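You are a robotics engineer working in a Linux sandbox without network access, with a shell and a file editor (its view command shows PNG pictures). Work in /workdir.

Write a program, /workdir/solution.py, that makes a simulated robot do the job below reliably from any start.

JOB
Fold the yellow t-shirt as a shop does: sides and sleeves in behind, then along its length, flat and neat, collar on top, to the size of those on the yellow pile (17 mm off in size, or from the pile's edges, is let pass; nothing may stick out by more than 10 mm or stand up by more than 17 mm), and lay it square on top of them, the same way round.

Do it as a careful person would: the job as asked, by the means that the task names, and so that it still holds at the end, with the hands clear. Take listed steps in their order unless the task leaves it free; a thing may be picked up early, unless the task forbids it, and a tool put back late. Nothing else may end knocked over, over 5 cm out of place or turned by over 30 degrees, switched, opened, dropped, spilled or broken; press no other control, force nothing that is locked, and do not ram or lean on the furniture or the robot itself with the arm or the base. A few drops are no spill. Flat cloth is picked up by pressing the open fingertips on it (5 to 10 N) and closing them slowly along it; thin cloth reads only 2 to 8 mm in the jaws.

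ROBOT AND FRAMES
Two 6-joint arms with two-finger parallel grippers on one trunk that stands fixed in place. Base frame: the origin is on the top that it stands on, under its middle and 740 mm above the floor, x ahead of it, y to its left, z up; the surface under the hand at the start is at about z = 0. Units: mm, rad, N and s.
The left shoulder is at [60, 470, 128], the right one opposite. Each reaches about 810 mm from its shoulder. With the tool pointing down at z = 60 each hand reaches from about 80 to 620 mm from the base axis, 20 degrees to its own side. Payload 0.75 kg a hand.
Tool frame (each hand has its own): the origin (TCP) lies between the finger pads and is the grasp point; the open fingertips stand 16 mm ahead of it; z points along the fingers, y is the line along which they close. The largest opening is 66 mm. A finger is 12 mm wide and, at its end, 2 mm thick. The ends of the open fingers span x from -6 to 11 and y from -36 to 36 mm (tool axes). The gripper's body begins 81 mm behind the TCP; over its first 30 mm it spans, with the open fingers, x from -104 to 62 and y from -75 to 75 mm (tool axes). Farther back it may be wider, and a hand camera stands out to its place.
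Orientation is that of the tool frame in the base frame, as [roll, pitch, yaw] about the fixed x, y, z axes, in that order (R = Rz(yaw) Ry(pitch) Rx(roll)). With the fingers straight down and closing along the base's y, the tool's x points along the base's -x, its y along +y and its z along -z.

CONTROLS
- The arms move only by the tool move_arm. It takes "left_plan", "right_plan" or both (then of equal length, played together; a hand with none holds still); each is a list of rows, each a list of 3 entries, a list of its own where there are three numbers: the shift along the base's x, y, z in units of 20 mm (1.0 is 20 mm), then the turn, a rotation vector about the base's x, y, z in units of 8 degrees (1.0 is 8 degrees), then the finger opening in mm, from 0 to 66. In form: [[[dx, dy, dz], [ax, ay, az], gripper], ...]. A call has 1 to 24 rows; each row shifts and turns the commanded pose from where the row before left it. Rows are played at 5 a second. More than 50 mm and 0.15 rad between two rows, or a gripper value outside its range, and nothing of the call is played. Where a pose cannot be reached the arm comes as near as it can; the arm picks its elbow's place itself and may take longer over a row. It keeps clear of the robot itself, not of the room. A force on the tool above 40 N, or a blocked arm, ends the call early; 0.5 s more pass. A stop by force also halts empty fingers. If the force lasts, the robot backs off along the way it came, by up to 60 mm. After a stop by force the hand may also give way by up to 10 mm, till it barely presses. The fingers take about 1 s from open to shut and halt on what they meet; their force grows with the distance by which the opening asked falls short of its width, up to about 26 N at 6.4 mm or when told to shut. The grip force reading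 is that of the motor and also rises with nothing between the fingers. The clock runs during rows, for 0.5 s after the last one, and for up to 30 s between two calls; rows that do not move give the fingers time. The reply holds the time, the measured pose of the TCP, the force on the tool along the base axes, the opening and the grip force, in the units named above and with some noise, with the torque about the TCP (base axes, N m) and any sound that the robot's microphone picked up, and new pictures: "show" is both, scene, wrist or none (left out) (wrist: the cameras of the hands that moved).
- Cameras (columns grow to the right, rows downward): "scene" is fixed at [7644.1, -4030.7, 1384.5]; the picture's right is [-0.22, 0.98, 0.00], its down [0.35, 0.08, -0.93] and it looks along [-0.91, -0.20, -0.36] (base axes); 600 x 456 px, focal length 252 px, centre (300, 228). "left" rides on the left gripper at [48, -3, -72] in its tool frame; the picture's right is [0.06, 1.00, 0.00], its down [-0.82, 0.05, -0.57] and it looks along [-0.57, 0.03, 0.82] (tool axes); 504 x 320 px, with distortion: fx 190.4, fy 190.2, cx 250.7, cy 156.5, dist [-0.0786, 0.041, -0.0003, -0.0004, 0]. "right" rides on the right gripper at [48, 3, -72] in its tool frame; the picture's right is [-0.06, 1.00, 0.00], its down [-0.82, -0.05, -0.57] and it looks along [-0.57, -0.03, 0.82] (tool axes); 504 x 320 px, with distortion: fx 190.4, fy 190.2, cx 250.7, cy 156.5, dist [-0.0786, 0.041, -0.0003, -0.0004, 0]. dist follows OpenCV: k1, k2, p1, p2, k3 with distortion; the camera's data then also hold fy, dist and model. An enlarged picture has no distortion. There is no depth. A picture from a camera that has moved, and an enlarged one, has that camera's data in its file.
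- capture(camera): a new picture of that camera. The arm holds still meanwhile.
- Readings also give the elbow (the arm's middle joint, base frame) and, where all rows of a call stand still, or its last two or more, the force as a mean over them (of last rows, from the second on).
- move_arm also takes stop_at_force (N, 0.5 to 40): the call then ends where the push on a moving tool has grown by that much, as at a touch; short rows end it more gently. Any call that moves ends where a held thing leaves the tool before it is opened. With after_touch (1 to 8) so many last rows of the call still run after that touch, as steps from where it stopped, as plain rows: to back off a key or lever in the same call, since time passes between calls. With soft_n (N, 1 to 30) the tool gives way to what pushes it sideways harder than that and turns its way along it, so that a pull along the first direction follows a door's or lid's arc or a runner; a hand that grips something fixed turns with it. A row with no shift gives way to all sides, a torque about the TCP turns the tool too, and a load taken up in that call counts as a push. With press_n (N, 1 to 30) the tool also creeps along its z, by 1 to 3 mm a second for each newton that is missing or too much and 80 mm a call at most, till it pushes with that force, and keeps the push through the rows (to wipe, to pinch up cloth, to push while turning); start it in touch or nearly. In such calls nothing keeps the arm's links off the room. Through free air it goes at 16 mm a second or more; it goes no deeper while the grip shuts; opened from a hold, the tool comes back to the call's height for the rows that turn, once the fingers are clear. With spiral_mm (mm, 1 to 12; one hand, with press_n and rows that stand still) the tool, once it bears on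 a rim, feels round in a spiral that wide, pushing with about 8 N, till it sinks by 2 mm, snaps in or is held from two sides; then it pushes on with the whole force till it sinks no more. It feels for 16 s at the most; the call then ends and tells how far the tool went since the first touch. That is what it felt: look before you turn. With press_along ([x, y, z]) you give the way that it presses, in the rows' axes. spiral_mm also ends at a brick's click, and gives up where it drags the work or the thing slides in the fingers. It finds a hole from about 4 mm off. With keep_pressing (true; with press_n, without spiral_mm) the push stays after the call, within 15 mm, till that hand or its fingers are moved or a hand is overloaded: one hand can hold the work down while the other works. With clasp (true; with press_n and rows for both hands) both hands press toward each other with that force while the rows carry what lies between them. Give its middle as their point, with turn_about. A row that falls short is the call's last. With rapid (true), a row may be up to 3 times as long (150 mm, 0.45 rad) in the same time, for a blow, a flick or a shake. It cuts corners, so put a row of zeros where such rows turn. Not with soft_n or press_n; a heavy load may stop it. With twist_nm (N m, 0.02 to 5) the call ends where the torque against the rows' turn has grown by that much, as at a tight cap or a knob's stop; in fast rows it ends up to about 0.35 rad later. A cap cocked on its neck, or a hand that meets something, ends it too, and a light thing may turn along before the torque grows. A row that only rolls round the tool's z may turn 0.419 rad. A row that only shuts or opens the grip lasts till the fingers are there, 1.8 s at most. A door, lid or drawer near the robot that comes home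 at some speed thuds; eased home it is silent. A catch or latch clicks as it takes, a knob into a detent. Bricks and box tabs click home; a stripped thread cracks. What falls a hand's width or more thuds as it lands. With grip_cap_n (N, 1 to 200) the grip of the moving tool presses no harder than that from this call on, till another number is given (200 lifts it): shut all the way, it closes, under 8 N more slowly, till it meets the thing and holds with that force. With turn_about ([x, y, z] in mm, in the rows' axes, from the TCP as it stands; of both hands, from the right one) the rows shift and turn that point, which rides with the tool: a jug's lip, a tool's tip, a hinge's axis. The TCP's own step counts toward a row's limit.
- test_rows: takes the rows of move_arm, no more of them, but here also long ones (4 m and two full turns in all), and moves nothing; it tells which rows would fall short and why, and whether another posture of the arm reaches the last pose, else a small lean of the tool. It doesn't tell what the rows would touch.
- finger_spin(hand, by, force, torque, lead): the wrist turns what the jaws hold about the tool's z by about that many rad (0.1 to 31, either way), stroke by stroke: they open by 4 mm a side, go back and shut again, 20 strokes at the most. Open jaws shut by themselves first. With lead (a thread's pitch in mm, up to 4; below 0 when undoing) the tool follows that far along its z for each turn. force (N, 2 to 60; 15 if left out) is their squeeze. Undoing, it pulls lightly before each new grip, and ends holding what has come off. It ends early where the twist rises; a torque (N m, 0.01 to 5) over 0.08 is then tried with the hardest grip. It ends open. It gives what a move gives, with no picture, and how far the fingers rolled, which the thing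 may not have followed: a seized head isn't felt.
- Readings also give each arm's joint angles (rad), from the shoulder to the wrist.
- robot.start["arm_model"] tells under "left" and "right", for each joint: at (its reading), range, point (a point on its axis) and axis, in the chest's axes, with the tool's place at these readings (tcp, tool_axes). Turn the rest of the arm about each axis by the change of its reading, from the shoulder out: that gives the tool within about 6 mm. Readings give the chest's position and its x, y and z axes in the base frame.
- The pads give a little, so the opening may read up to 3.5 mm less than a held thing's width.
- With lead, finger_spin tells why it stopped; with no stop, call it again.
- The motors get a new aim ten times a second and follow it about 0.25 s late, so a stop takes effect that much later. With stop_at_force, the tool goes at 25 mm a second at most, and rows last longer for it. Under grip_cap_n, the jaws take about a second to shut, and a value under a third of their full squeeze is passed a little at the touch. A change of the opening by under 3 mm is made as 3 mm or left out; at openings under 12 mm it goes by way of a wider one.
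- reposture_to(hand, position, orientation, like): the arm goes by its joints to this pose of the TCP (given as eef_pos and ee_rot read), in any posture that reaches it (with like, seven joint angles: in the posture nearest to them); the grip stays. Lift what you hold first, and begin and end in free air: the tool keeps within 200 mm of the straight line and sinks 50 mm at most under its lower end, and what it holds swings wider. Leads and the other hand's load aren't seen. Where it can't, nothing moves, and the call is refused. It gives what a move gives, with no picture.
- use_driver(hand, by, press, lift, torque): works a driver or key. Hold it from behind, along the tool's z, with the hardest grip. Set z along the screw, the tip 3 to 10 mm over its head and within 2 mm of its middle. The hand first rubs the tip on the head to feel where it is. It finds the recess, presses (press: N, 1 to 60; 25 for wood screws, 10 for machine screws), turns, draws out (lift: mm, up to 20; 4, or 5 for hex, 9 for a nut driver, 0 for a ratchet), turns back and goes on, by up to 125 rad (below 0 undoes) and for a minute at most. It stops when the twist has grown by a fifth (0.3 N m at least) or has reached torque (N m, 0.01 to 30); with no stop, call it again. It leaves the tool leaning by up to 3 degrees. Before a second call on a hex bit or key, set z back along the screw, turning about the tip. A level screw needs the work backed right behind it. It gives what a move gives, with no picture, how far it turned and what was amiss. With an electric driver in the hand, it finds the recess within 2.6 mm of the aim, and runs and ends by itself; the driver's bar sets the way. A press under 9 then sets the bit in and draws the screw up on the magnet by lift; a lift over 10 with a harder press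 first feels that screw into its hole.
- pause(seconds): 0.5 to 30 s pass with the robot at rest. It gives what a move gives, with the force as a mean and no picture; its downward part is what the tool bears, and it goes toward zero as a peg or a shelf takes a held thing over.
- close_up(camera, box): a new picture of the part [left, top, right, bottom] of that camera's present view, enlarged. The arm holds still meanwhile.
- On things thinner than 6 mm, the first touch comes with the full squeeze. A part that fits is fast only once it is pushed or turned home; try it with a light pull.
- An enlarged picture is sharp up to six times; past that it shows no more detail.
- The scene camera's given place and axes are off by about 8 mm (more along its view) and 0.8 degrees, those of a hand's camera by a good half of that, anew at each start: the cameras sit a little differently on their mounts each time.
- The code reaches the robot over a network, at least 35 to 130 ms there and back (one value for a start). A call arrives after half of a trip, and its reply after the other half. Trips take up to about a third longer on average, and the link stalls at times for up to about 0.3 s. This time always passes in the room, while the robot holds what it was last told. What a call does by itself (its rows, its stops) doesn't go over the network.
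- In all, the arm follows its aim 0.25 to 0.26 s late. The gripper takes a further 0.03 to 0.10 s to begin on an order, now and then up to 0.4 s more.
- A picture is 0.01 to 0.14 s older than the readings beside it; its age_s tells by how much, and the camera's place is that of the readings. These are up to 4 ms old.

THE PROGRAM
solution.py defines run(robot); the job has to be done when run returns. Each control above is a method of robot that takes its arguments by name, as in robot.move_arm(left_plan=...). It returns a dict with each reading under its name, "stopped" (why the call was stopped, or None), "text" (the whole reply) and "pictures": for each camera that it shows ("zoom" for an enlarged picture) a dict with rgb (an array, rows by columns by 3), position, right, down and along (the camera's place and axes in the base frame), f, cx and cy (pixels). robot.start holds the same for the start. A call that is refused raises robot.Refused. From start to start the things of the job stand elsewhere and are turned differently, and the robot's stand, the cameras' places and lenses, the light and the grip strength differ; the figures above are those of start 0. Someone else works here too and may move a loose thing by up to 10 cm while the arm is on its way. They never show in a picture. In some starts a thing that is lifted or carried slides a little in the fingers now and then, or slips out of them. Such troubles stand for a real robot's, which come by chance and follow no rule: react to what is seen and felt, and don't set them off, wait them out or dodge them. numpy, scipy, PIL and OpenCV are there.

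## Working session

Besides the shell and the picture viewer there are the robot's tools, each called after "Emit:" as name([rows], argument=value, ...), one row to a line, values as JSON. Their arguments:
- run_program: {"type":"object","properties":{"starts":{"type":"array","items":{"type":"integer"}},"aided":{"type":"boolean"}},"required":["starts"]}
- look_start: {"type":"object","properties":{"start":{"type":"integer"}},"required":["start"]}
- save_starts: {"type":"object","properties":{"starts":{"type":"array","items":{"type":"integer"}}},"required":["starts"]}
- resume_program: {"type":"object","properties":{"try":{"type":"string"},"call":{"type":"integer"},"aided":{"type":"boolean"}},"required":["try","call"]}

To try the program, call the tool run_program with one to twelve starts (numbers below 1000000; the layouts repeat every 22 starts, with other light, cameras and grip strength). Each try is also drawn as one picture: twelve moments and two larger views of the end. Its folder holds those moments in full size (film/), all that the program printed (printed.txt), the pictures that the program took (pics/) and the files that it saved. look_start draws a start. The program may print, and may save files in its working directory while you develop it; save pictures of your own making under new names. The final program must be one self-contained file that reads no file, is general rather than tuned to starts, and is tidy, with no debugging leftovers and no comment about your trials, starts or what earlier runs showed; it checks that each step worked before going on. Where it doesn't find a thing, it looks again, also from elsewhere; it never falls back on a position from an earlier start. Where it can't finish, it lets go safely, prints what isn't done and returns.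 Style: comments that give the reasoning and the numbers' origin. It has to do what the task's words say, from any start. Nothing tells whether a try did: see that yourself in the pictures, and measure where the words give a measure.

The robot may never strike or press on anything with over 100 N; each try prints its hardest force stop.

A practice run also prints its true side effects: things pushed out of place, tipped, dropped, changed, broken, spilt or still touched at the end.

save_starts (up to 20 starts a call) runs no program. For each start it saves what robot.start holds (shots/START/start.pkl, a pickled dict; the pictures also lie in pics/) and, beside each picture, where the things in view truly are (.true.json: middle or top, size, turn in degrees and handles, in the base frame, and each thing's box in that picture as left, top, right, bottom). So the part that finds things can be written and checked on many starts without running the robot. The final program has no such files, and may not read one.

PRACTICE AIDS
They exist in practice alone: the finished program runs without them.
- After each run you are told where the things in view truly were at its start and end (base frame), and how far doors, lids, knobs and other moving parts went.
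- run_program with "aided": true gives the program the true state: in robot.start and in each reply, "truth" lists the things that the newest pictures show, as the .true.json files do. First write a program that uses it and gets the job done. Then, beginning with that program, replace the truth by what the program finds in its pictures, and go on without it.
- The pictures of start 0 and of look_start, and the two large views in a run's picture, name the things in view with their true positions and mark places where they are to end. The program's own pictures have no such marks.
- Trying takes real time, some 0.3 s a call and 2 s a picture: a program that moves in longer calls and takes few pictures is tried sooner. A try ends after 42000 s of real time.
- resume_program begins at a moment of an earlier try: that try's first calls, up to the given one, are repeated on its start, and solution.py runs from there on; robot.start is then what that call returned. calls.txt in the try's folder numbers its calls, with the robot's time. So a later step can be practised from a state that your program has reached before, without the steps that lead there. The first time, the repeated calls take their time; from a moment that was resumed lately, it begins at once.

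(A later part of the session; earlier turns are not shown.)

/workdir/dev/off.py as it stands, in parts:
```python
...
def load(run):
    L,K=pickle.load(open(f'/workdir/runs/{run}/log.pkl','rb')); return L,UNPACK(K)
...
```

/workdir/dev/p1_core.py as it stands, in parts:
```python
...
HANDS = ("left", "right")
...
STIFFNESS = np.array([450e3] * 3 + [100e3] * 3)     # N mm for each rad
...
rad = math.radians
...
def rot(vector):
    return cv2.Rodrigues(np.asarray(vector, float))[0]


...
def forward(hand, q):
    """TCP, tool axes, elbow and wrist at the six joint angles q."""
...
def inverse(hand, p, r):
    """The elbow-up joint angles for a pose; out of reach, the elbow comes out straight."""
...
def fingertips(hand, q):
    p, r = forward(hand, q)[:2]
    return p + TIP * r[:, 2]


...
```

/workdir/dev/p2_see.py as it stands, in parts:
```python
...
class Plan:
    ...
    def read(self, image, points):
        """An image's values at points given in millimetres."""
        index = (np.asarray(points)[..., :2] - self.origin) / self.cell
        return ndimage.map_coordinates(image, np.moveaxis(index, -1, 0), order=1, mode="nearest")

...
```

```bash
cd /workdir/runs; cat 018_start13/printed.txt | head -40; sed -n '/^strip/,$p' 018_start13/log.txt | cut -c1-260 | head -60; python3 - <<'E'
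import json,glob
f=glob.glob('/workdir/shots/13/**/*.true.json',recursive=True)
print(f)
for x in f[:3]: print(open(x).read()[:3000])
E
```

```text
strip [158.19 135.52] -13.6 [ 3  5  5  6  4  0  4  4  3  2  1 -1  4] [ 1  5  7  7  3  2  2  2  1  2  6  3 -3]
half {'right': (array([ 47.2, -76. ]), array([1.33, 0.18, 0.31]), np.float64(0.021438873078723837)), 'left': (array([54.68, 76.  ]), array([-1.81, -0.01, -0.5 ]), np.float64(0.8389772943182953))}
#272 t=212.0 wall=1138 rapid |l n=9 [209.3 249.6  91.3] e=[-2.  1.  1.] w=65.7 Fz=1.3 |r n=9 [167.1  55.3 102.6] e=[-0.  0. -0.] w=65.9 Fz=5.9
  edge right 1.0 74
  edge left -7.0 74
#275 t=213.7 wall=1142  |l n=5 [201.  205.6  36.4] e=[-2.  3. -2.] w=42.1 Fz=5.1 |r n=5 [168.5  54.1  37.1] e=[ 1. -1. -1.] w=41.9 Fz=6.0
#278 t=215.9 wall=1159  |l n=11 [201.7 202.3   7.1] e=[-17.   0.   9.] w=39.6 Fz=4.6 |r n=11 [165.4  53.2   2.1] e=[-21.   8.   9.] w=28.3 Fz=-0.9 STOPPED stopped in row 7 (left hand): the force on the tool passed its limit a
#279 t=217.2 wall=1176  |l n=1 [201.8 201.7   7.4] e=[ 0. -1.  0.] w=0.0 Fz=2.0 |r n=1 [168.5  52.7   4.2] e=[ 3. -1.  2.] w=3.4 Fz=-6.2
pinched {'right': ([168.5, 52.7, 4.2], 3.4), 'left': ([201.8, 201.7, 7.4], 0.0)}
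  slid right [-18.28   2.21]
  slid left [-20.11   3.32]
TIGHT arms 46 pole -4 intrusion 0 joints 0.17
#282 t=219.6 wall=1197  |l n=8 [178.1 206.1 110.3] e=[ 2. -2. -2.] w=36.4 Fz=-7.8 |r n=8 [143.7  63.7 111.3] e=[3. 4. 4.] w=36.5 Fz=-7.6
#283 t=221.0 wall=1199 rapid |l n=4 [239.2 219.4 408.3] e=[ 2. -4.  3.] w=36.4 Fz=-5.7 |r n=4 [ 164.8 -168.7  374.5] e=[ 8. 12.  9.] w=36.5 Fz=-7.5
#284 t=222.0 wall=1200 rapid |l n=2 [173.  316.7 398.5] e=[ 3. -9.  7.] w=36.4 Fz=-6.3 |r n=2 [  81.2 -279.8  396.9] e=[ 5. 10.  5.] w=36.5 Fz=9.0
#285 t=224.7 wall=1204 rapid |l n=10 [356.9 197.4 334.2] e=[ 2. -5. -2.] w=65.9 Fz=-11.0 |r n=10 [333.6 -68.4 318.6] e=[5. 3. 8.] w=65.9 Fz=-12.5
#293 t=226.5 wall=1208 rapid |l n=3 [290.7 199.9 322. ] e=[ 3. -4.  0.] w=65.9 Fz=8.9 |r n=3 [448.1 -92.6 233.7] e=[1. 1. 4.] w=65.9 Fz=-0.6
#300 t=229.0 wall=1214 rapid |l n=7 [461.8 199.7 308.5] e=[ 3. -2. -2.] w=65.9 Fz=-10.9
half open 0.58 top 33.0 centre [345.0, 95.0, 7.0] [[553.0, 68.0, 23.0], [540.0, -9.0, 18.0], [202.0, 66.0, 9.0], [261.0, 88.0, 13.0]] [154.0, 139.0, 2.0] corners [[180.0, 223.0, 5.0], [150.0, 43.0, 9.0], [539.0, -39.0, 15.0], [584.0, 120.0, 2.0]]
half {'right': (array([ 33.53, -76.  ]), array([1.33, 0.18, 0.31]), np.float64(0.02563278760659283)), 'left': (array([22.15, 76.  ]), array([-1.81, -0.01, -0.5 ]), np.float64(0.7944672846659464))}
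#303 t=232.3 wall=1220 rapid |l n=11 [178.1 252.2  90. ] e=[-1. -4. -1.] w=65.9 Fz=1.0 |r n=11 [156.7  62.3 104.8] e=[3. 4. 2.] w=65.9 Fz=-1.4
  edge right 2.0 74
  edge left -5.0 74
#306 t=234.3 wall=1224  |l n=5 [173.8 211.8  35. ] e=[ 1.  2. -3.] w=42.3 Fz=6.2 |r n=5 [156.   60.4  46. ] e=[1. 2. 8.] w=41.6 Fz=5.3
#309 t=236.2 wall=1236  |l n=11 [170.3 209.6   7.1] e=[-19.   0.   9.] w=39.2 Fz=4.0 |r n=11 [153.3  55.8   2.1] e=[-21.   8.   9.] w=35.6 Fz=0.5 STOPPED stopped in row 6 (left hand): the force on the tool passed its limit a
TIGHT arms 48 pole 8 intrusion 0 joints 0.15
#310 t=237.5 wall=1251  |l n=1 [169.  208.5   6.4] e=[-1. -1. -1.] w=0.0 Fz=3.9 |r n=1 [156.5  54.7   4.3] e=[ 3. -1.  2.] w=3.4 Fz=-6.4
pinched {'right': ([156.5, 54.7, 4.3], 3.4), 'left': ([169.0, 208.5, 6.4], 0.0)}
  slid right [-17.92   1.32]
  slid left [-23.23   3.  ]
TIGHT arms 47 pole -13 intrusion 0 joints 0.12
#313 t=239.9 wall=1272 rapid |l n=8 [147.5 212.  110.8] e=[ 3. -3. -1.] w=35.8 Fz=-9.0 |r n=8 [130.3  68.4 112.9] e=[2. 6. 6.] w=35.8 Fz=-7.6
#314 t=241.3 wall=1274 rapid |l n=4 [209.3 201.4 401.8] e=[  5. -11.  -4.] w=35.8 Fz=-9.2 |r n=4 [ 151.8 -167.2  368.6] e=[ 2. 11.  3.] w=35.8 Fz=-6.1
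#315 t=242.4 wall=1275 rapid |l n=2 [153.7 306.8 394.4] e=[ 2. -7.  3.] w=35.8 Fz=-6.2 |r n=2 [  74.8 -278.1  400.9] e=[ 3. 11.  9.] w=35.8 Fz=10.2
#316 t=245.1 wall=1278 rapid |l n=10 [355.9 198.7 334.9] e=[ 1. -4. -1.] w=65.8 Fz=-5.9 |r n=10 [333.4 -65.7 318.3] e=[5. 6. 8.] w=65.9 Fz=-12.9
#324 t=247.0 wall=1283 rapid |l n=3 [290.  202.2 318.6] e=[ 2. -1. -3.] w=65.8 Fz=5.5 |r n=3 [453.2 -92.8 234.7] e=[6. 1. 5.] w=65.9 Fz=-7.9
#331 t=249.6 wall=1288 rapid |l n=7 [462.7 199.4 309.3] e=[ 3. -2. -1.] w=65.8 Fz=-11.0
half open 0.58 top 33.0 centre [319.0, 106.0, 7.0] [[526.0, 83.0, 24.0], [515.0, 5.0, 18.0], [176.0, 73.0, 9.0], [234.0, 98.0, 13.0]] [126.0, 147.0, 2.0] corners [[149.0, 232.0, 6.0], [126.0, 53.0, 9.0], [515.0, -25.0, 15.0], [557.0, 135.0, 2.0]]
#334 t=252.2 wall=1293 rapid |r n=8 [ 214.3 -354.6  399.3] e=[11.  4.  7.] w=65.9 Fz=10.2
#335 t=253.7 wall=1295 rapid |l n=4 [250.3 161.  390.3] e=[ 0. -2.  0.] w=65.8 Fz=10.9
#343 t=255.4 wall=1300 rapid |l n=2 [229.7  91.5 388.1] e=[-0. -5. -2.] w=65.8 Fz=-18.0
#351 t=257.2 wall=1304 rapid |l n=3 [273.4 227.5 388.4] e=[ 3. -3. -2.] w=65.8 Fz=11.6
packet [ -42.66 -110.03] [393.52 100.81] [436.19 210.83]
carry {'left': (array([333.52,  77.69]), array([-0.27, -0.07, -0.25]), np.float64(0.04802349649792584)), 'right': (array([333.52, -74.69]), array([-0.15,  0.04,  0.26]), np.float64(0.4650786516139577))}
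#359 t=260.5 wall=1310 rapid |l n=11 [517.2 178.7  99.8] e=[ 1. -1. -3.] w=65.8 Fz=-0.5 |r n=11 [462.9 -44.3 111.7] e=[6. 6. 9.] w=65.9 Fz=-3.2
  edge left 0.0 74
  edge right -2.0 74
#362 t=262.4 wall=1313  |l n=5 [507.5 152.2  52. ] e=[-1. -3. -4.] w=35.7 Fz=5.2 |r n=5 [463.3 -23.2  63. ] e=[3. 4. 7.] w=35.6 Fz=-0.5
#365 t=265.6 wall=1342  |l n=12 [507.1 145.3   2.8] e=[5. 3. 6.] w=2.5 Fz=5.2 |r n=12 [462.8 -15.9   1.9] e=[ 2. -1.  7.] w=2.1 Fz=5.2
pinched {'left': ([507.1, 145.3, 2.8], 2.5), 'right': ([462.8, -15.9, 1.9], 2.1)}
  slid left [2.45 6.24]
  slid right [-0.33 -5.21]
   way 45 0.0 {'right': (array([457.96, -14.57,  45.  ,  -0.15,   0.04,   0.26]), array([ 0.04,  0.26, -0.97])), 'left': (array([502.31, 146.6 ,  45.  ,  -0.27,  -0.07,  -0.25]), array([-0.07, -0.25, -0.97]))}
   way 300 0.0 {'right': (array([351.46,  15.  , 300.35,  -0.15,   0.04,   0.26]), array([ 0.18,  0.47, -0.86])), 'left': (array([395.81, 176.17, 300.35,  -0.27,  -0.07,  -0.25]), array([-0.07, -0.25, -0.97]))}
   way 472 0.1 {'right': (array([147.4 ,  71.66, 472.07,  -0.15,  -0.03,   0.38]), array([ 0.07,  0.89, -0.46])), 'left': (array([191.74, 232.82, 472.07,  -0.27,  -0.07,  -0.25]), array([ 0.11, -0.55, -0.83]))}
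   way 472 2.3 {'left': (array([ 69.04, -83.83, 472.07,  -0.49,  -0.91,  -0.23]), array([-0.66, -0.7 , -0.27])), 'right': (array([  -9.09, -231.61,  472.07,   -0.37,    0.1 ,    0.24]), array([ 0.01,  0.5 , -0.87]))}
#366 t=271.0 wall=1407 rapid |l n=24 [ 99.3 -23.1 472.5] e=[ 6. -3.  1.] w=2.4 Fz=-15.0 |r n=24 [  23.3 -166.   471.9] e=[ 1.  5. -0.] w=2.1 Fz=13.8
#367 t=272.0 wall=1417  |l n=2 [ 72.6 -83.2 469.9] e=[ 3.  1. -2.] w=2.4 Fz=2.0 |r n=2 [ -10.4 -227.6  473.1] e=[-2.  4.  1.] w=2.1 Fz=13.9
hang [[89.0, -141.0, 444.0], [46.0, -222.0, 446.0], [-69.0, -229.0, 180.0], [-36.0, -129.0, 178.0]] [30.0, -157.0, 110.0] [15.0, -158.0, 301.0] [2.4, 2.1]
   way 437 1.8 {'left': (array([ 76.11, -87.59, 437.07,  -0.49,  -0.65,  -0.23]), array([-0.51, -0.74, -0.44])), 'right': (array([  -2.03, -235.36,  437.07,   -0.37,    0.1 ,    0.24]), array([ 0.08,  0.3 , -0.95]))}
['/workdir/shots/13/pics/000_scene.true.json', '/workdir/shots/13/pics/000_right.true.json', '/workdir/shots/13/pics/000_left.true.json']
{"time_s": 0.0, "things": [{"name": "yellow t-shirt", "centre": [195.0, 89.0, 24.0], "corners": [[156.0, 204.0, 27.0], [76.0, 139.0, 12.0], [214.0, -17.0, 11.0], [309.0, 60.0, 1.0]], "top_z": 68.0, "own_corners": [[177.0, 113.0, 1.0], [174.0, 88.0, 1.0], [235.0, 52.0, 1.0], [114.0, 73.0, 7.0]], "lies_open": 0.24, "neck": [251.0, 112.0, 10.0], "box": [230, 190, 319, 270]}, {"name": "tape roll", "centre": [531.0, -497.0, 24.0], "size": [110.0, 110.0, 48.0], "yaw": -90.0, "tilt": 0, "foot_top_z": [0.0, 48.0], "box": [462, 119, 510, 159]}, {"name": "folded yellow t-shirt", "centre": [229.0, -265.0, 52.0], "size": [189.0, 229.0, 21.0], "yaw": -118.0, "tilt": 0, "foot_top_z": [42.0, 62.0], "box": [373, 177, 468, 271]}, {"name": "folded yellow t-shirt", "centre": [225.0, -260.0, 31.0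], "size": [189.0, 229.0, 21.0], "yaw": -117.0, "tilt": 0, "foot_top_z": [18.0, 43.0], "box": [370, 184, 436, 275]}, {"name": "folded yellow t-shirt", "centre": [228.0, -268.0, 10.0], "size": [189.0, 229.0, 21.0], "yaw": -120.0, "tilt": 0, "foot_top_z": [-2.0, 22.0], "box": [374, 245, 432, 277]}, {"name": "forme leaflet", "centre": [552.0, -788.0, 133.0], "size": [420.0, 193.0, 265.0], "yaw": 0.0, "tilt": 0, "foot_top_z": [0.0, 265.0], "box": [530, 84, 600, 205]}, {"name": "card box", "centre": [761.0, -476.0, 18.0], "size": [94.0, 58.0, 36.0], "yaw": 98.0, "tilt": 0, "foot_top_z": [0.0, 36.0], "box": [446, 76, 484, 99]}]}
{"time_s": 0.0, "things": [{"name": "yellow t-shirt", "centre": [195.0, 89.0, 24.0], "corners": [[156.0, 204.0, 27.0], [76.0, 139.0, 12.0], [214.0, -17.0, 11.0], [309.0, 60.0, 1.0]], "top_z": 68.0, "own_corners": [[177.0, 113.0, 1.0], [174.0, 88.0, 1.0], [235.0, 52.0, 1.0], [114.0, 73.0, 7.0]], "lies_open": 0.24, "neck": [251.0, 112.0, 10.0]}, {"name": "tape roll", "centre": [531.0, -497.0, 24.0], "size": [110.0, 110.0, 48.0], "yaw": -90.0, "tilt": 0, "foot_top_z": [0.0, 48.0], "box": [197, 128, 269, 199]}, {"name": "folded yellow t-shirt", "centre": [229.0, -265.0, 52.0], "size": [189.0, 229.0, 21.0], "yaw": -118.0, "tilt": 0, "foot_top_z": [42.0, 62.0], "box": [414, -25, 513, 15]}, {"name": "folded yellow t-shirt", "centre": [225.0, -260.0, 31.0], "size": [189.0, 229.0, 21.0], "yaw": -117.0, "tilt": 0, "foot_top_z": [18.0, 43.0], "box": [406, -12, 425, 11]}, {"name": "folded yellow t-shirt", "centre": [228.0, -268.0, 10.0], "size": [189.0, 229.0, 21.0], "yaw": -120.0, "tilt": 0, "foot_top_z": [-2.0, 22.0], "box": [376, -12, 426, 17]}, {"name": "forme leaflet", "centre": [552.0, -788.0, 133.0], "size": [420.0, 193.0, 265.0], "yaw": 0.0, "tilt": 0, "foot_top_z":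 [0.0, 265.0], "box": [-36, 39, 170, 293]}, {"name": "card box", "centre": [761.0, -476.0, 18.0], "size": [94.0, 58.0, 36.0], "yaw": 98.0, "tilt": 0, "foot_top_z": [0.0, 36.0], "box": [233, 223, 279, 257]}]}
{"time_s": 0.0, "things": [{"name": "yellow t-shirt", "centre": [195.0, 89.0, 24.0], "corners": [[156.0, 204.0, 27.0], [76.0, 139.0, 12.0], [214.0, -17.0, 11.0], [309.0, 60.0, 1.0]], "top_z": 68.0, "own_corners": [[177.0, 113.0, 1.0], [174.0, 88.0, 1.0], [235.0, 52.0, 1.0], [114.0, 73.0, 7.0]], "lies_open": 0.24, "neck": [251.0, 112.0, 10.0], "box": [0, -23, 147, 73]}, {"name": "tape roll", "centre": [531.0, -497.0, 24.0], "size": [110.0, 110.0, 48.0], "yaw": -90.0, "tilt": 0, "foot_top_z": [0.0, 48.0]}, {"name": "folded yellow t-shirt", "centre": [229.0, -265.0, 52.0], "size": [189.0, 229.0, 21.0], "yaw": -118.0, "tilt": 0, "foot_top_z": [42.0, 62.0]}, {"name": "folded yellow t-shirt", "centre": [225.0, -260.0, 31.0], "size": [189.0, 229.0, 21.0], "yaw": -117.0, "tilt": 0, "foot_top_z": [18.0, 43.0]}, {"name": "folded yellow t-shirt", "centre": [228.0, -268.0, 10.0], "size": [189.0, 229.0, 21.0], "yaw": -120.0, "tilt": 0, "foot_top_z": [-2.0, 22.0]}, {"name": "forme leaflet", "centre": [552.0, -788.0, 133.0], "size": [420.0, 193.0, 265.0], "yaw": 0.0, "tilt": 0, "foot_top_z": [0.0, 265.0]}, {"name": "card box", "centre": [761.0, -476.0, 18.0], "size": [94.0, 58.0, 36.0], "yaw": 98.0, "tilt": 0, "foot_top_z": [0.0, 36.0]}]}
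```

```bash
cd /workdir/runs; sed -n 268,275p 018_start13/calls.txt | cut -c1-200; for s in 13 35 79 101 123 145 167 189 211 233 255; do echo $s $(grep -A2 '^strip' 018_start$s/log.txt | grep -v '^half' | cut -c1-130); grep -E '^(smooth|side). open' 018_start$s/log.txt | tail -1 | cut -c1-40; done; sed -n 315,335p ../dev/p1_core.py; cat ../dev/fake.py
```

```text
268 208.9 s close_up
269 209.0 s capture
270 209.1 s close_up
271 209.1 s close_up
272 212.0 s move_arm
273 212.0 s capture
274 212.1 s capture
275 213.7 s move_arm
13 strip [158.19 135.52] -13.6 [ 3 5 5 6 4 0 4 4 3 2 1 -1 4] [ 1 5 7 7 3 2 2 2 1 2 6 3 -3] #272 t=212.0 wall=1138 rapid |l n=9 [209.3 249.6 91.3] e=[-2. 1. 1.] w=65.7 Fz=1.3 |r n=9 [167.1 55.3 102.6] e=[-0. 0. -0.] w
smooth2 open 0.53 top 34.0 centre [365.0
35 strip [160.65 122.69] -7.8 [-11 -11 -4 -2 2 0 1 4 4 4 4 3 -1] [-11 -8 -6 -1 1 3 4 5 5 3 2 2 #304 t=238.0 wall=1276 rapid |l n=11 [179.4 232.9 94.8] e=[ 0. -0. 4.] w=66.0 Fz=1.2 |r n=11 [171.7 55.6 98.2] e=[-0. 2. -5.]
smooth2 open 0.52 top 43.0 centre [361.0
79 strip [150.55 125.55] -11.0 [-12 -4 -1 2 4 3 2 3 5 4 4 4 6] [-9 -6 -2 1 3 5 5 4 3 5 5 5 -2] #264 t=215.6 wall=1128 rapid |l n=11 [187.6 235.7 92.4] e=[-0. -1. 2.] w=66.0 Fz=1.4 |r n=11 [168.2 53. 99.9] e=[-1. 2. -3.]
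smooth1 open 0.53 top 33.0 centre [363.0
101 strip [149.25 119.05] -11.1 [-5 -2 1 1 4 8 6 4 3 3 1 -2 1] [-4 0 4 4 4 3 2 1 2 3 5 1 -3] #280 t=212.2 wall=1133 rapid |l n=12 [199.5 234.7 92.4] e=[3. 2. 2.] w=65.7 Fz=1.6 |r n=12 [164.7 39.9 103. ] e=[ 1. -0. 0.] w=
smooth1 open 0.52 top 31.0 centre [362.0
123 strip [159.86 144.18] -12.1 [4 4 5 6 6 6 5 3 5 4 2 3 3] [ 1 4 5 5 5 5 5 5 5 6 6 1 -8] #275 t=214.9 wall=1208 rapid |l n=10 [198.5 262.2 93.4] e=[-0. 1. 3.] w=65.9 Fz=1.2 |r n=10 [169.1 64.8 102.4] e=[ 2. -0. -1.]
smooth2 open 0.54 top 32.0 centre [362.0
145 strip [153.88 134.06] -11.5 [-3 0 2 4 5 6 4 6 7 5 0 -3 -4] [-5 -1 2 4 6 6 6 6 4 1 -1 -1 -2] #270 t=221.9 wall=1182 rapid |l n=11 [207.2 250.4 92.8] e=[3. 1. 2.] w=66.0 Fz=1.9 |r n=11 [170.6 55.4 98.9] e=[ 1. 1. -4.] w=
smooth2 open 0.53 top 36.0 centre [370.0
167 strip [155.27 126.02] -13.5 [-5 -2 0 3 3 3 7 8 7 5 1 -2 -2] [ -9 -4 1 4 4 7 5 4 5 7 4 -1 -12] #266 t=202.4 wall=1112 rapid |l n=5 [209. 228. 94.4] e=[ 6. 2. -2.] w=65.9 Fz=1.4
smooth2 open 0.52 top 32.0 centre [370.0
189 strip [157.09 126.83] -11.4 [-2 1 4 5 5 5 4 3 4 4 0 -5 -7] [-4 0 3 5 7 5 4 3 3 -1 2 -2 -3] #302 t=243.2 wall=1372 rapid |l n=11 [600.9 172.5 85.9] e=[ 1. -0. -2.] w=66.1 Fz=-1.5 |r n=11 [551.9 -77.7 88.2] e=[ 4. 2. -0.
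smooth2 open 0.51 top 40.0 centre [370.0
211 strip [147.33 120.24] -10.1 [-7 -5 -3 1 2 2 1 3 5 3 0 -3 -5] [-11 -3 2 3 1 0 0 -3 0 2 4 1 -4] #268 t=221.0 wall=1124 rapid |l n=4 [591.9 170.1 89.5] e=[ 2. 1. -0.] w=65.8 Fz=0.5
smooth2 open 0.51 top 41.0 centre [360.0
233 strip [154.27 134.62] -11.1 [-14 -7 -4 1 2 6 6 5 7 5 2 -2 -4] [-8 -4 -1 0 1 2 5 5 5 4 3 -1 -2] #286 t=213.2 wall=1443 rapid |l n=10 [200.8 244.2 91.5] e=[3. 1. 1.] w=65.8 Fz=1.2 |r n=10 [172.7 57.6 95.4] e=[ 3. -2. -8.] w=
smooth2 open 0.53 top 37.0 centre [371.0
255 strip [149.25 129.97] -12.1 [ 1 0 1 1 3 3 4 5 5 3 1 0 -1] [-5 -1 2 1 2 4 5 5 4 2 2 0 -2] #233 t=191.2 wall=1095 rapid |l n=11 [198.5 245.4 88.3] e=[ 0. 0. -2.] w=65.8 Fz=0.0 |r n=11 [160.3 50.6 97.8] e=[-0. -1. -5.]
smooth0 open 0.53 top 36.0 centre [363.0
        return self.play({h: np.stack([np.interp(marks, done, joint) for joint in c.T], 1)
                          for h, c in curves.items()}, **options)

    def travel(self, goals, **options):
        """A swing, if need be by way of other postures; drawn in, an arm can turn freely about its waist."""
        here = {h: self.joints(h) for h in HANDS}
        drawn = {h: np.r_[here[h][0], DRAWN_IN] for h in HANDS}
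        turned = {h: np.r_[goals.get(h, here[h])[0], DRAWN_IN] for h in HANDS}
        dice = np.random.default_rng(0)

        def detour(start):
            return {h: np.clip((start[h] + goals.get(h, drawn[h]) + drawn[h]) / 3 + dice.normal(0, 0.3, 6), Q_MIN, Q_MAX)
                    for h in HANDS}

        routes = itertools.chain(
            [[goals]], [[{h: goals[h]}, goals] for h in goals], [[{h: drawn[h]}, goals] for h in HANDS],
            [[drawn, goals], [drawn, turned, goals]], ([detour(here), goals] for _ in range(150)))
        for route in routes:
            stands = list(itertools.accumulate(route, lambda a, b: {**a, **b}, initial=here))
            if all(self.clear(leg, stand) for leg, stand in zip(route, stands)):
                for leg in route[:-1]:
# kinematic stand-in for dry runs: no physics, pictures of a plain table with an optional plan-view texture
from off import *
import off
class Fake:
    class Refused(Exception): pass
    def __init__(s,start=13):
        s.start=pickle.load(open(f'/workdir/shots/{start}/start.pkl','rb')); s.t=0; s.rows=0
        s.start['truth']=json.load(open(f'/workdir/shots/{start}/pics/000_scene.true.json'))['things']
        s.P={h:(np.array(s.start[h+'_eef_pos']),Rotation.from_euler('xyz',s.start[h+'_ee_rot']).as_matrix()) for h in HANDS}
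        s.g={h:66. for h in HANDS}; s.seat={}; s.tex=None
        for h in HANDS:
            p=s.start['pictures'][h]; P,R=s.P[h]
            s.seat[h]=(R.T@(p['position']-P),R.T@np.array([p['right'],p['down'],p['along']]).T)
    def rep(s,**k):
        r=dict(stopped=None,text='',time_s=round(s.t,1),pictures={},truth=s.start['truth'])
        for h in HANDS:
            r[h+'_eef_pos']=s.P[h][0].tolist();r[h+'_ee_rot']=Rotation.from_matrix(s.P[h][1]).as_euler('xyz').tolist()
            r[h+'_width']=max(s.g[h],4);r[h+'_wrist_force']=[0,0,0];r[h+'_grasp_force']=0
            r[h+'_joint angles']=np.insert(inverse(h,*s.P[h])*([-1,1,1,-1,1,-1] if h=='left' else 1),2,0)
        r.update(k);return r
    def move_arm(s,left_plan=None,right_plan=None,rapid=False,press_n=None,stop_at_force=None,**k):
        pl={h:p for h,p in zip(HANDS,(left_plan,right_plan)) if p}
        n={len(p) for p in pl.values()};assert len(n)==1;n=n.pop();assert 1<=n<=24
        assert not(rapid and press_n)
        for i in range(n):
            for h,p in pl.items():
                d,a,g=p[i];m=3 if rapid else 1
                assert np.linalg.norm(d)*20<=50*m and np.linalg.norm(a)*rad(8)<=.15*m and 0<=g<=66,p[i]
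                s.P[h]=(s.P[h][0]+np.array(d)*20,rot(np.array(a)*rad(8))@s.P[h][1]);s.g[h]=g
                q=inverse(h,*s.P[h])
                if not(np.all(q>Q_MIN-[.07,.06,.2,.1,.2,.1]) and np.all(q<Q_MAX+.07)): print('FAKE unreachable',h,q,s.P[h][0],'call',len(off._LOG)+1)
                if pole_gap(h,q)<0: print('FAKE pole',h,s.P[h][0],'call',len(off._LOG)+1)
            if arm_gap({h:inverse(h,*s.P[h]) for h in HANDS})<0: print('FAKE arms',[s.P[h][0] for h in HANDS],'call',len(off._LOG)+1)
        if press_n:
            for h in pl: p,r=s.P[h]; s.P[h]=(at(p,16*-r[2,2]+2),r)
        s.t+=n*.2+.6;return s.rep()
    def pause(s,seconds): s.t+=seconds;return s.rep()
    def pic(s,h,box=None):
        if h=='scene': return s.start['pictures'][h]
        p=dict(s.start['pictures'][h]);P,R=s.P[h];p['position']=P+R@s.seat[h][0];M=R@s.seat[h][1];p['right'],p['down'],p['along']=M.T
        p['dist']=np.zeros(5);p['fy']=p['f']
        if box: z=504/(box[2]-box[0]);p['f']=p['fy']=p['f']*z;p['cx']=(p['cx']-box[0])*z;p['cy']=(p['cy']-box[1])*z
        p['rgb']=np.full((320,504,3),170,np.uint8)
        if s.tex is not None:
            v,u=np.mgrid[:320,:504];d=np.dstack([(u+.5-p['cx'])/p['f'],(v+.5-p['cy'])/p['f'],np.ones(u.shape)])@M.T
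            xy=p['position'][:2]+d[...,:2]*(p['position'][2]/np.maximum(-d[...,2:],1e-3))
            pl,img=s.tex;ij=((xy-pl.origin)/pl.cell).astype(np.float32)
            p['rgb']=cv2.remap(np.clip(img*.85,0,255).astype(np.uint8),ij[...,1],ij[...,0],cv2.INTER_LINEAR,borderValue=(170,170,170))
        return p
    def capture(s,camera): return s.rep(pictures={camera:s.pic(camera)})
    def close_up(s,camera,box): return s.rep(pictures={'zoom':s.pic(camera,box)})
def dry(exp,start=13,tex=None):
    os.makedirs('/tmp/dry',exist_ok=True);os.chdir('/tmp/dry')
    exec(compile(open('/workdir/dev/'+exp).read(),exp,'exec'),off.__dict__)
    F=Fake(start);F.tex=tex;off.run(F);print('sim time',F.t)
if __name__=='__main__': dry(sys.argv[1],int(sys.argv[2]) if len(sys.argv)>2 else 13)
```

```bash
cd /workdir/dev; cat > t23.py <<'E'
from off import *
rows=[]
for s in (13,35,57,79,101,123,145,167,189,211,233,255):
    L,K=load(f'018_start{s}'); off={v.hand:v.offset for v in K['one']+K['two0']}
    for c,a,r in L:
        if c!='move_arm': continue
        for h in HANDS:
            p=a.get(h+'_plan')
            if p and len(p)>6 and p[-1][2]==0 and p[0][2]>0:
                q=inverse(h,np.array(r[h+'_eef_pos']),Rotation.from_euler('xyz',r[h+'_ee_rot']).as_matrix())+off[h]
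                R=forward(h,q)[1]; t=fingertips(h,q)
                lev=np.array([fingertips(h,q+st)-t for st in np.eye(6)/1000])*1000; C=lev.T/STIFFNESS@lev
                rows.append((s,h=='left',*t,math.degrees(math.asin(-R[2,0])),math.degrees(math.asin(abs(R[2,1]))),r[h+'_width'],bool(r['stopped']),1/C[2,2],np.linalg.inv(C)[2,2],r[h+'_wrist_force'][2]))
rows=np.array(rows); np.set_printoptions(precision=1,threshold=99999)
print(rows[np.argsort(rows[:,5])][::2])
E
python3 t23.py
```

```text
[[  13.     0.   201.7  -36.5    0.4   -0.2    6.7    2.9    0.     1.6    2.3    7.4]
 [ 233.     0.   256.  -104.5    0.7   -0.     6.5    3.2    0.     1.8    2.8    4.1]
 [ 189.     0.   210.9  -44.    -0.4   -0.     6.8    2.2    0.     1.6    2.4    4.2]
 [ 167.     0.   236.8  -71.6    0.5    0.1    7.4    2.2    0.     1.7    2.6    8.3]
 [ 255.     0.   255.4  -91.2    0.3    0.1    6.9    2.2    0.     1.8    2.7    6.6]
 [ 145.     0.   265.2  -92.5    1.1    0.2    6.5    2.5    0.     1.7    2.6    6.7]
 [ 211.     1.   431.7  282.1    1.3    0.3    1.2    7.7    0.     1.9    2.6   13.5]
 [  13.     1.   432.9  252.8    1.5    0.3    1.1    5.6    0.     1.8    2.4   16.9]
 [ 123.     1.   435.8  236.3    2.8    0.3    1.2    3.7    0.     1.7    2.3   18.4]
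 [ 233.     1.   423.7  264.4    1.5    0.4    1.1    7.8    0.     1.9    2.6   16.9]
 [  57.     1.   305.7  306.1    1.7    0.5    6.4    2.     0.     3.2    5.3    7.8]
 [  79.     1.   438.7  259.2    1.8    0.5    1.2    3.4    0.     1.8    2.4   13.6]
 [ 167.     0.   493.4  -25.8    3.4    0.6   15.6    5.2    0.     0.9    1.3    4. ]
 [ 123.     1.   536.2  149.6    2.7    0.7   15.     1.9    0.     1.     1.4    3.9]
 [  13.     0.   462.8  -15.9    1.9    0.8   15.4    2.1    0.     0.9    1.3    5.2]
 [  13.     1.   507.1  145.3    2.8    0.8   15.     2.5    0.     1.1    1.5    5.2]
 [  57.     1.   585.1  185.4    1.4    1.     6.5    2.9    0.     1.     1.3    5.6]
 [ 145.     1.   540.1  126.7    4.3    1.    15.     4.1    0.     1.     1.3    5. ]
 [  13.     1.   347.3  307.6    1.6    1.     6.2    2.4    0.     2.8    4.1    5.5]
 [ 255.     1.   339.1  306.3    1.3    1.1    6.4    2.2    0.     2.8    4.3    9.4]
 [  35.     1.   539.3  148.4    3.     1.1   15.1    2.2    0.     1.     1.4    3.9]
 [ 167.     1.   523.9  105.2    3.1    1.3   14.7    3.7    0.     1.     1.3    5.2]
 [ 101.     1.   330.2  297.1    1.1    1.3    6.4    1.9    0.     2.9    4.4   10.6]
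 [  79.     1.   300.5  286.7    1.7    1.4    6.4    2.     0.     3.1    5.    13.1]
 [ 123.     1.   256.3  274.     2.5    1.7    6.6    5.9    0.     3.4    6.    15. ]
 [ 189.     0.   523.6  -79.1    3.7   10.6    0.4    3.6    0.     0.9    1.3   -0.2]
 [  35.     1.   584.5  185.3    3.8   10.8    0.6    6.8    0.     1.     1.3    5.4]
 [ 123.     0.   507.6  -13.4    5.1   10.8   15.7    5.2    0.     0.8    1.3    7.2]
 [  35.     0.   536.6  -87.7    3.    10.8    6.8    2.3    0.     0.9    1.3    7.4]
 [ 189.     0.   535.5  -86.5    2.5   10.9    7.     2.2    0.     0.9    1.3    8. ]
 [ 211.     0.   526.6  -87.7    2.5   11.     6.3    3.7    0.     0.9    1.3    6.2]
 [  57.     0.   435.    21.5    5.8   11.1    0.8    3.8    0.     0.9    1.2   -0.1]
 [ 101.     0.   537.7  -86.5    3.8   11.2    6.9    2.7    0.     0.9    1.3    8.5]
 [ 145.     1.   590.5  189.8    2.4   11.2    5.9    2.3    0.     0.9    1.4    7.5]
 [ 189.     0.   436.7   10.8    2.    11.2    0.7    3.6    0.     0.9    1.3    5.4]
 [  35.     0.   438.1    4.3    3.3   11.3    0.7    3.4    0.     0.9    1.3    3.8]
 [ 255.     0.   523.1  -90.     3.1   11.3    7.1    2.2    0.     0.9    1.4    7.5]
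 [ 167.     0.   429.1    2.1    3.6   11.3    0.7    3.3    0.     0.9    1.3    0.4]
 [  79.     0.   430.3   10.2    2.4   11.3    0.1    4.2    0.     0.9    1.3    1.1]
 [ 233.     0.   528.5  -84.6    3.2   11.4    6.6    2.2    0.     0.9    1.3   10.7]
 [ 233.     1.   597.3  193.4    2.5   11.5    5.7    2.2    0.     0.9    1.4    9. ]
 [ 101.     0.   430.1   12.2    3.9   11.5    0.4    3.4    0.     0.9    1.3    5.9]
 [ 211.     0.   439.2   19.     2.4   11.5    0.3    4.4    0.     0.9    1.3    3.9]
 [ 145.     0.   436.     7.3    3.9   11.7    0.5    6.2    0.     0.9    1.3    6.3]
 [  57.     0.   287.7   58.1    5.    12.9    0.9    2.6    0.     1.     1.5    0.7]
 [ 255.     0.   291.6   56.     3.4   12.9    0.8    5.5    0.     1.     1.5    1.5]
 [  57.     1.   108.3  108.     5.1   13.1    1.1    4.1    0.     2.1    4.1   16.2]
 [ 167.     0.   286.9   57.1    5.7   13.2    0.8    3.     0.     1.     1.5   -0.2]
 [ 255.     1.   109.6  106.6    5.    13.2    1.1    4.2    0.     2.1    4.1   16.4]
 [ 211.     1.   109.8  107.4    5.    13.3    1.     4.     0.     2.1    4.1   16.9]
 [  13.     0.   286.6   58.6    5.6   13.3    0.9    2.7    0.     1.     1.5    1. ]
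 [ 233.     1.   111.1  106.5    4.8   13.5    1.2    4.2    0.     2.1    4.1   19.8]
 [ 189.     1.   107.9  107.9    5.3   13.5    1.     6.4    0.     2.1    4.1   13.5]
 [ 145.     1.   107.6  106.6    5.    13.6    1.2    4.1    0.     2.1    4.1   14.4]
 [  79.     1.   110.   106.3    5.1   13.7    1.3    4.8    0.     2.     4.1   13.9]
 [  35.     1.   106.7  105.4    5.5   13.9    1.1    4.5    0.     2.     4.1   14.7]
 [ 211.     0.   167.8   34.4    5.2   19.9    5.6   65.8    1.     1.1    2.1   -0.7]
 [ 123.     0.   162.    62.5    4.1   20.1    6.2   41.8    1.     1.1    1.9   -0.9]
 [ 101.     0.   161.3   37.5    4.1   20.3    5.6   35.     1.     1.1    2.1   -0.5]
 [ 233.     1.   562.4  133.3    4.1   20.7    5.     2.8    0.     0.9    1.2    1.9]
 [ 167.     1.   197.   192.7    5.9   20.8    6.5   39.2    1.     2.5    6.8   -0.6]
 [  35.     0.   518.5   -8.     5.    20.9   15.4    2.2    0.     0.7    1.3    5.3]
 [ 123.     0.   536.   -60.7    5.8   21.     6.9    2.6    0.     0.8    1.3    9.1]
 [  13.     0.   165.4   53.2    2.1   21.3    5.9   28.3    1.     1.1    2.    -0.9]
 [  57.     0.   545.2  -71.7    5.4   21.5    6.4    3.8    0.     0.8    1.4    8.7]
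 [ 167.     1.   598.8  193.7    3.3   21.6    5.9    1.9    0.     0.9    1.5    9.5]
 [  35.     0.   165.7   52.4    5.2   27.6    6.    41.7    1.     1.     2.2   -2.4]
 [ 255.     1.   183.2  201.8    7.3   28.     6.2   42.8    1.     2.8    8.7   -0.1]
 [ 233.     0.   167.1   58.1    5.8   28.1    5.5   42.4    1.     1.     2.2   -0.7]
 [ 211.     1.   184.3  188.9    8.1   28.3    5.9   66.     1.     2.6    8.1   -0.5]
 [ 123.     1.   194.1  213.1    7.6   28.3    6.4   41.8    1.     2.9    8.9    0. ]
 [ 233.     1.   191.1  197.1    7.2   28.5    6.4   42.4    1.     2.7    8.2    0.4]
 [ 123.     1.   185.2  215.7    7.7   28.6    6.6   42.2    1.     2.9    9.7    0.6]
 [  79.     1.   182.   191.     7.    28.6    6.4   42.     1.     2.6    8.3    2.4]
 [  79.     1.   175.   188.     5.6   28.8    5.6   14.     1.     2.7    8.4   -0.3]
 [ 211.     1.   574.8  119.6    5.8   28.9    4.3    4.     0.     0.8    1.2    2.6]
 [ 145.     1.   188.1  203.7    6.5   29.2    5.8   28.8    1.     2.8    8.8    1.8]
 [ 189.     1.   192.5  197.6    8.1   29.3    5.9   56.     1.     2.7    8.5    3. ]
 [  79.     0.   168.    48.2    4.    29.3    5.8   12.4    1.     1.     2.3    2.2]
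 [ 233.     0.   524.7  -14.     7.2   29.6    4.6    6.2    0.     0.8    1.2    3.3]
 [ 189.     0.   535.5  -29.     5.6   29.7    5.1    5.3    0.     0.8    1.2    4.3]
 [ 255.     1.   544.5  118.8    7.8   35.8    3.7    6.8    0.     0.9    1.1    1.9]
 [ 189.     1.   581.4  112.8    7.7   36.4    3.9    2.2    0.     0.8    1.1    2.2]
 [ 189.     1.   585.4  109.2    9.3   36.9    3.8    0.     0.     0.8    1.1    3.6]]
```

```bash
cd /workdir/dev; cat > t24.py <<'E'
from off import *
out=[]
for s in (13,35,57,79,101,123,145,167,189,211,233,255):
    L,K=load(f'018_start{s}'); prev=None
    for n,(c,a,r) in enumerate(L):
        if c=='move_arm' and prev and a.get('rapid'):
            for h in HANDS:
                pl=a.get(h+'_plan')
                if not pl: continue
                p,R=np.array(prev[h+'_eef_pos']),Rotation.from_euler('xyz',prev[h+'_ee_rot']).as_matrix(); Q=[inverse(h,p,R)]
                for d,w,g in pl: p=p+20*np.array(d); R=rot(np.array(w)*rad(8))@R; Q.append(inverse(h,p,R))
                Q=np.array(Q); dq=np.abs(np.diff(Q,axis=0)); m=(dq[:,2]/np.sin(np.minimum(Q[1:,2],Q[:-1,2]).clip(.25,1.77)-.2))
                st=bool(r['stopped']) and h in r['stopped']
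                out.append((m.max(),st,s,n+1,h,m.argmax(),len(pl),Q[:5,2].round(2),dq.max(0).round(2),str(r['stopped'])[:150] if st else ''))
        if 'left_eef_pos' in r: prev=r
out.sort(key=lambda x:-x[0])
for k,o in enumerate(out):
    if k<15 or o[1]: print(k,o)
print(len(out),np.percentile([o[0] for o in out],[50,75,90,95]))
E
python3 t24.py
```

```text
0 (np.float64(8.18282928028452), False, 233, 381, 'left', np.int64(20), 21, array([0.51, 0.68, 0.72, 0.75, 0.77]), array([0.02, 0.37, 0.41, 1.99, 0.2 , 4.28]), '')
1 (np.float64(7.994845270509942), False, 145, 359, 'left', np.int64(2), 13, array([0.71, 0.63, 0.61, 0.21, 0.21]), array([0.02, 0.28, 0.4 , 1.65, 0.22, 1.65]), '')
2 (np.float64(4.515106077286134), False, 35, 354, 'right', np.int64(2), 4, array([0.68, 0.59, 0.42, 0.2 , 0.2 ]), array([0.06, 0.22, 0.23, 0.01, 0.06, 0.01]), '')
3 (np.float64(4.464650575884813), False, 167, 354, 'left', np.int64(3), 14, array([0.72, 0.64, 0.64, 0.44, 0.21]), array([0.01, 0.23, 0.22, 0.93, 0.29, 0.98]), '')
4 (np.float64(3.7591703909505623), False, 123, 121, 'right', np.int64(2), 5, array([0.55, 0.5 , 0.39, 0.2 , 0.2 ]), array([0.04, 0.21, 0.19, 0.02, 0.12, 0.02]), '')
5 (np.float64(3.2260544754112654), False, 233, 384, 'left', np.int64(3), 9, array([0.7 , 0.63, 0.63, 0.38, 0.22]), array([0.01, 0.25, 0.26, 0.95, 0.25, 6.14]), '')
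6 (np.float64(2.8973124301859094), False, 189, 158, 'right', np.int64(2), 4, array([1.19, 0.94, 0.69, 0.33, 0.33]), array([0.05, 0.31, 0.37, 0.01, 0.05, 0.03]), '')
7 (np.float64(2.6767332960041634), False, 35, 364, 'right', np.int64(0), 8, array([0.3 , 0.56, 0.71, 0.85, 0.98]), array([0.01, 0.26, 0.26, 0.04, 0.06, 0.3 ]), '')
8 (np.float64(2.194786733784902), False, 233, 387, 'left', np.int64(4), 11, array([0.59, 0.42, 0.43, 0.32, 0.32]), array([0.01, 0.16, 0.16, 0.42, 0.26, 6.22]), '')
9 (np.float64(1.6212133300753653), False, 145, 333, 'right', np.int64(0), 8, array([0.35, 0.59, 0.75, 0.88, 1.01]), array([0.  , 0.25, 0.24, 0.05, 0.07, 0.31]), '')
10 (np.float64(1.5893019425114623), False, 79, 44, 'left', np.int64(6), 16, array([0.65, 0.65, 0.57, 0.52, 0.47]), array([0.06, 0.26, 0.48, 0.01, 0.27, 0.05]), '')
11 (np.float64(1.5162531430505157), False, 35, 334, 'right', np.int64(0), 11, array([0.35, 0.57, 0.72, 0.85, 0.97]), array([0.09, 0.14, 0.23, 0.06, 0.13, 0.26]), '')
12 (np.float64(1.5039874259942418), False, 13, 44, 'left', np.int64(6), 16, array([0.65, 0.65, 0.58, 0.53, 0.48]), array([0.06, 0.26, 0.48, 0.01, 0.26, 0.05]), '')
13 (np.float64(1.3868051377781865), False, 167, 44, 'left', np.int64(6), 16, array([0.69, 0.69, 0.62, 0.57, 0.52]), array([0.06, 0.25, 0.47, 0.01, 0.26, 0.05]), '')
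14 (np.float64(1.3168689976805248), False, 101, 44, 'left', np.int64(6), 16, array([0.68, 0.68, 0.61, 0.56, 0.52]), array([0.06, 0.25, 0.46, 0.01, 0.25, 0.05]), '')
272 (np.float64(0.26671061492928466), True, 101, 397, 'left', np.int64(0), 9, array([0.64, 0.75, 0.85, 0.96, 1.08]), array([0.  , 0.24, 0.12, 0.31, 0.22, 0.36]), 'stopped in row 3 (left hand): the force on the tool passed its limit at 40 N (the readings are from after the stop); the commanded pose is now the mea')
295 (np.float64(0.26212008224390637), True, 233, 408, 'left', np.int64(0), 10, array([0.61, 0.71, 0.81, 0.91, 1.01]), array([0.01, 0.22, 0.1 , 0.31, 0.2 , 0.35]), 'stopped in row 3 (left hand): the force on the tool passed its limit at 40 N (the readings are from after the stop); the commanded pose is now the mea')
365 (np.float64(0.22554664868719138), True, 79, 384, 'left', np.int64(0), 9, array([0.69, 0.8 , 0.9 , 1.  , 1.11]), array([0.  , 0.24, 0.11, 0.36, 0.18, 0.26]), 'stopped in row 3 (left hand): the force on the tool passed its limit at 40 N (the readings are from after the stop); the commanded pose is now the mea')
379 (np.float64(0.2217531472908363), True, 35, 413, 'left', np.int64(0), 9, array([0.71, 0.82, 0.92, 1.02, 1.13]), array([0.  , 0.23, 0.11, 0.33, 0.16, 0.22]), 'stopped in row 3 (left hand): the force on the tool passed its limit at 40 N (the readings are from after the stop); the commanded pose is now the mea')
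391 (np.float64(0.22043639472157575), True, 233, 389, 'left', np.int64(0), 11, array([0.55, 0.63, 0.7 , 0.79, 0.9 ]), array([0.  , 0.21, 0.11, 0.31, 0.2 , 0.36]), 'stopped in row 3 (left hand): the force on the tool passed its limit at 40 N (the readings are from after the stop); the commanded pose is now the mea')
454 (np.float64(0.2098249314373075), True, 233, 390, 'left', np.int64(0), 10, array([0.59, 0.67, 0.76, 0.86, 0.97]), array([0.  , 0.23, 0.11, 0.31, 0.21, 0.37]), 'stopped in row 3 (left hand): the force on the tool passed its limit at 40 N (the readings are from after the stop); the commanded pose is now the mea')
466 (np.float64(0.204473638046951), True, 13, 397, 'left', np.int64(0), 9, array([0.74, 0.84, 0.94, 1.04, 1.14]), array([0.  , 0.23, 0.1 , 0.33, 0.16, 0.22]), 'stopped in row 3 (left hand): the force on the tool passed its limit at 46 N (the readings are from after the stop); the commanded pose is now the mea')
480 (np.float64(0.2004001000194141), True, 167, 380, 'left', np.int64(0), 9, array([0.74, 0.85, 0.95, 1.05, 1.15]), array([0.01, 0.23, 0.1 , 0.33, 0.16, 0.24]), 'stopped in row 3 (left hand): the force on the tool passed its limit at 40 N (the readings are from after the stop); the commanded pose is now the mea')
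521 (np.float64(0.18716902828696283), True, 101, 379, 'left', np.int64(0), 11, array([0.59, 0.66, 0.73, 0.82, 0.91]), array([0.  , 0.21, 0.11, 0.31, 0.22, 0.37]), 'stopped in row 3 (left hand): the force on the tool passed its limit at 40 N (the readings are from after the stop); the commanded pose is now the mea')
559 (np.float64(0.17455045483666473), True, 167, 362, 'left', np.int64(0), 9, array([0.66, 0.74, 0.83, 0.93, 1.03]), array([0.  , 0.23, 0.11, 0.33, 0.19, 0.25]), 'stopped in row 3 (left hand): the force on the tool passed its limit at 52 N (the readings are from after the stop); the commanded pose is now the mea')
569 (np.float64(0.17235483931660686), True, 101, 380, 'left', np.int64(0), 10, array([0.64, 0.72, 0.79, 0.88, 0.99]), array([0.  , 0.22, 0.1 , 0.29, 0.21, 0.35]), 'stopped in row 3 (left hand): the force on the tool passed its limit at 40 N (the readings are from after the stop); the commanded pose is now the mea')
605 (np.float64(0.16231604432656738), True, 167, 359, 'left', np.int64(0), 11, array([0.62, 0.68, 0.75, 0.82, 0.91]), array([0.  , 0.2 , 0.1 , 0.32, 0.18, 0.25]), 'stopped in row 3 (left hand): the force on the tool passed its limit at 40 N (the readings are from after the stop); the commanded pose is now the mea')
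607 (np.float64(0.1619169569596124), True, 79, 365, 'left', np.int64(0), 11, array([0.61, 0.68, 0.75, 0.82, 0.9 ]), array([0.  , 0.2 , 0.1 , 0.32, 0.18, 0.24]), 'stopped in row 3 (left hand): the force on the tool passed its limit at 40 N (the readings are from after the stop); the commanded pose is now the mea')
610 (np.float64(0.16112344413429822), True, 35, 394, 'left', np.int64(0), 10, array([0.64, 0.71, 0.78, 0.86, 0.95]), array([0.  , 0.21, 0.1 , 0.33, 0.19, 0.23]), 'stopped in row 3 (left hand): the force on the tool passed its limit at 40 N (the readings are from after the stop); the commanded pose is now the mea')
648 (np.float64(0.15680252131610226), True, 35, 395, 'left', np.int64(3), 9, array([0.68, 0.75, 0.83, 0.92, 1.02]), array([0.  , 0.23, 0.1 , 0.33, 0.19, 0.24]), 'stopped in row 3 (left hand): the force on the tool passed its limit at 40 N (the readings are from after the stop); the commanded pose is now the mea')
655 (np.float64(0.15508154107705452), True, 13, 378, 'left', np.int64(0), 10, array([0.65, 0.72, 0.79, 0.87, 0.96]), array([0.  , 0.22, 0.1 , 0.33, 0.19, 0.23]), 'stopped in row 3 (left hand): the force on the tool passed its limit at 40 N (the readings are from after the stop); the commanded pose is now the mea')
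674 (np.float64(0.1489364881365119), True, 13, 379, 'left', np.int64(3), 9, array([0.71, 0.78, 0.85, 0.94, 1.04]), array([0.  , 0.23, 0.1 , 0.33, 0.19, 0.24]), 'stopped in row 3 (left hand): the force on the tool passed its limit at 40 N (the readings are from after the stop); the commanded pose is now the mea')
676 (np.float64(0.1486187883736625), True, 167, 360, 'left', np.int64(0), 10, array([0.67, 0.74, 0.81, 0.89, 0.98]), array([0.  , 0.21, 0.1 , 0.33, 0.18, 0.25]), 'stopped in row 3 (left hand): the force on the tool passed its limit at 40 N (the readings are from after the stop); the commanded pose is now the mea')
693 (np.float64(0.1431343569016402), True, 79, 366, 'left', np.int64(0), 10, array([0.68, 0.74, 0.81, 0.89, 0.98]), array([0.  , 0.21, 0.1 , 0.33, 0.18, 0.25]), 'stopped in row 3 (left hand): the force on the tool passed its limit at 40 N (the readings are from after the stop); the commanded pose is now the mea')
1662 [0.12 0.22 0.36 0.53]
```

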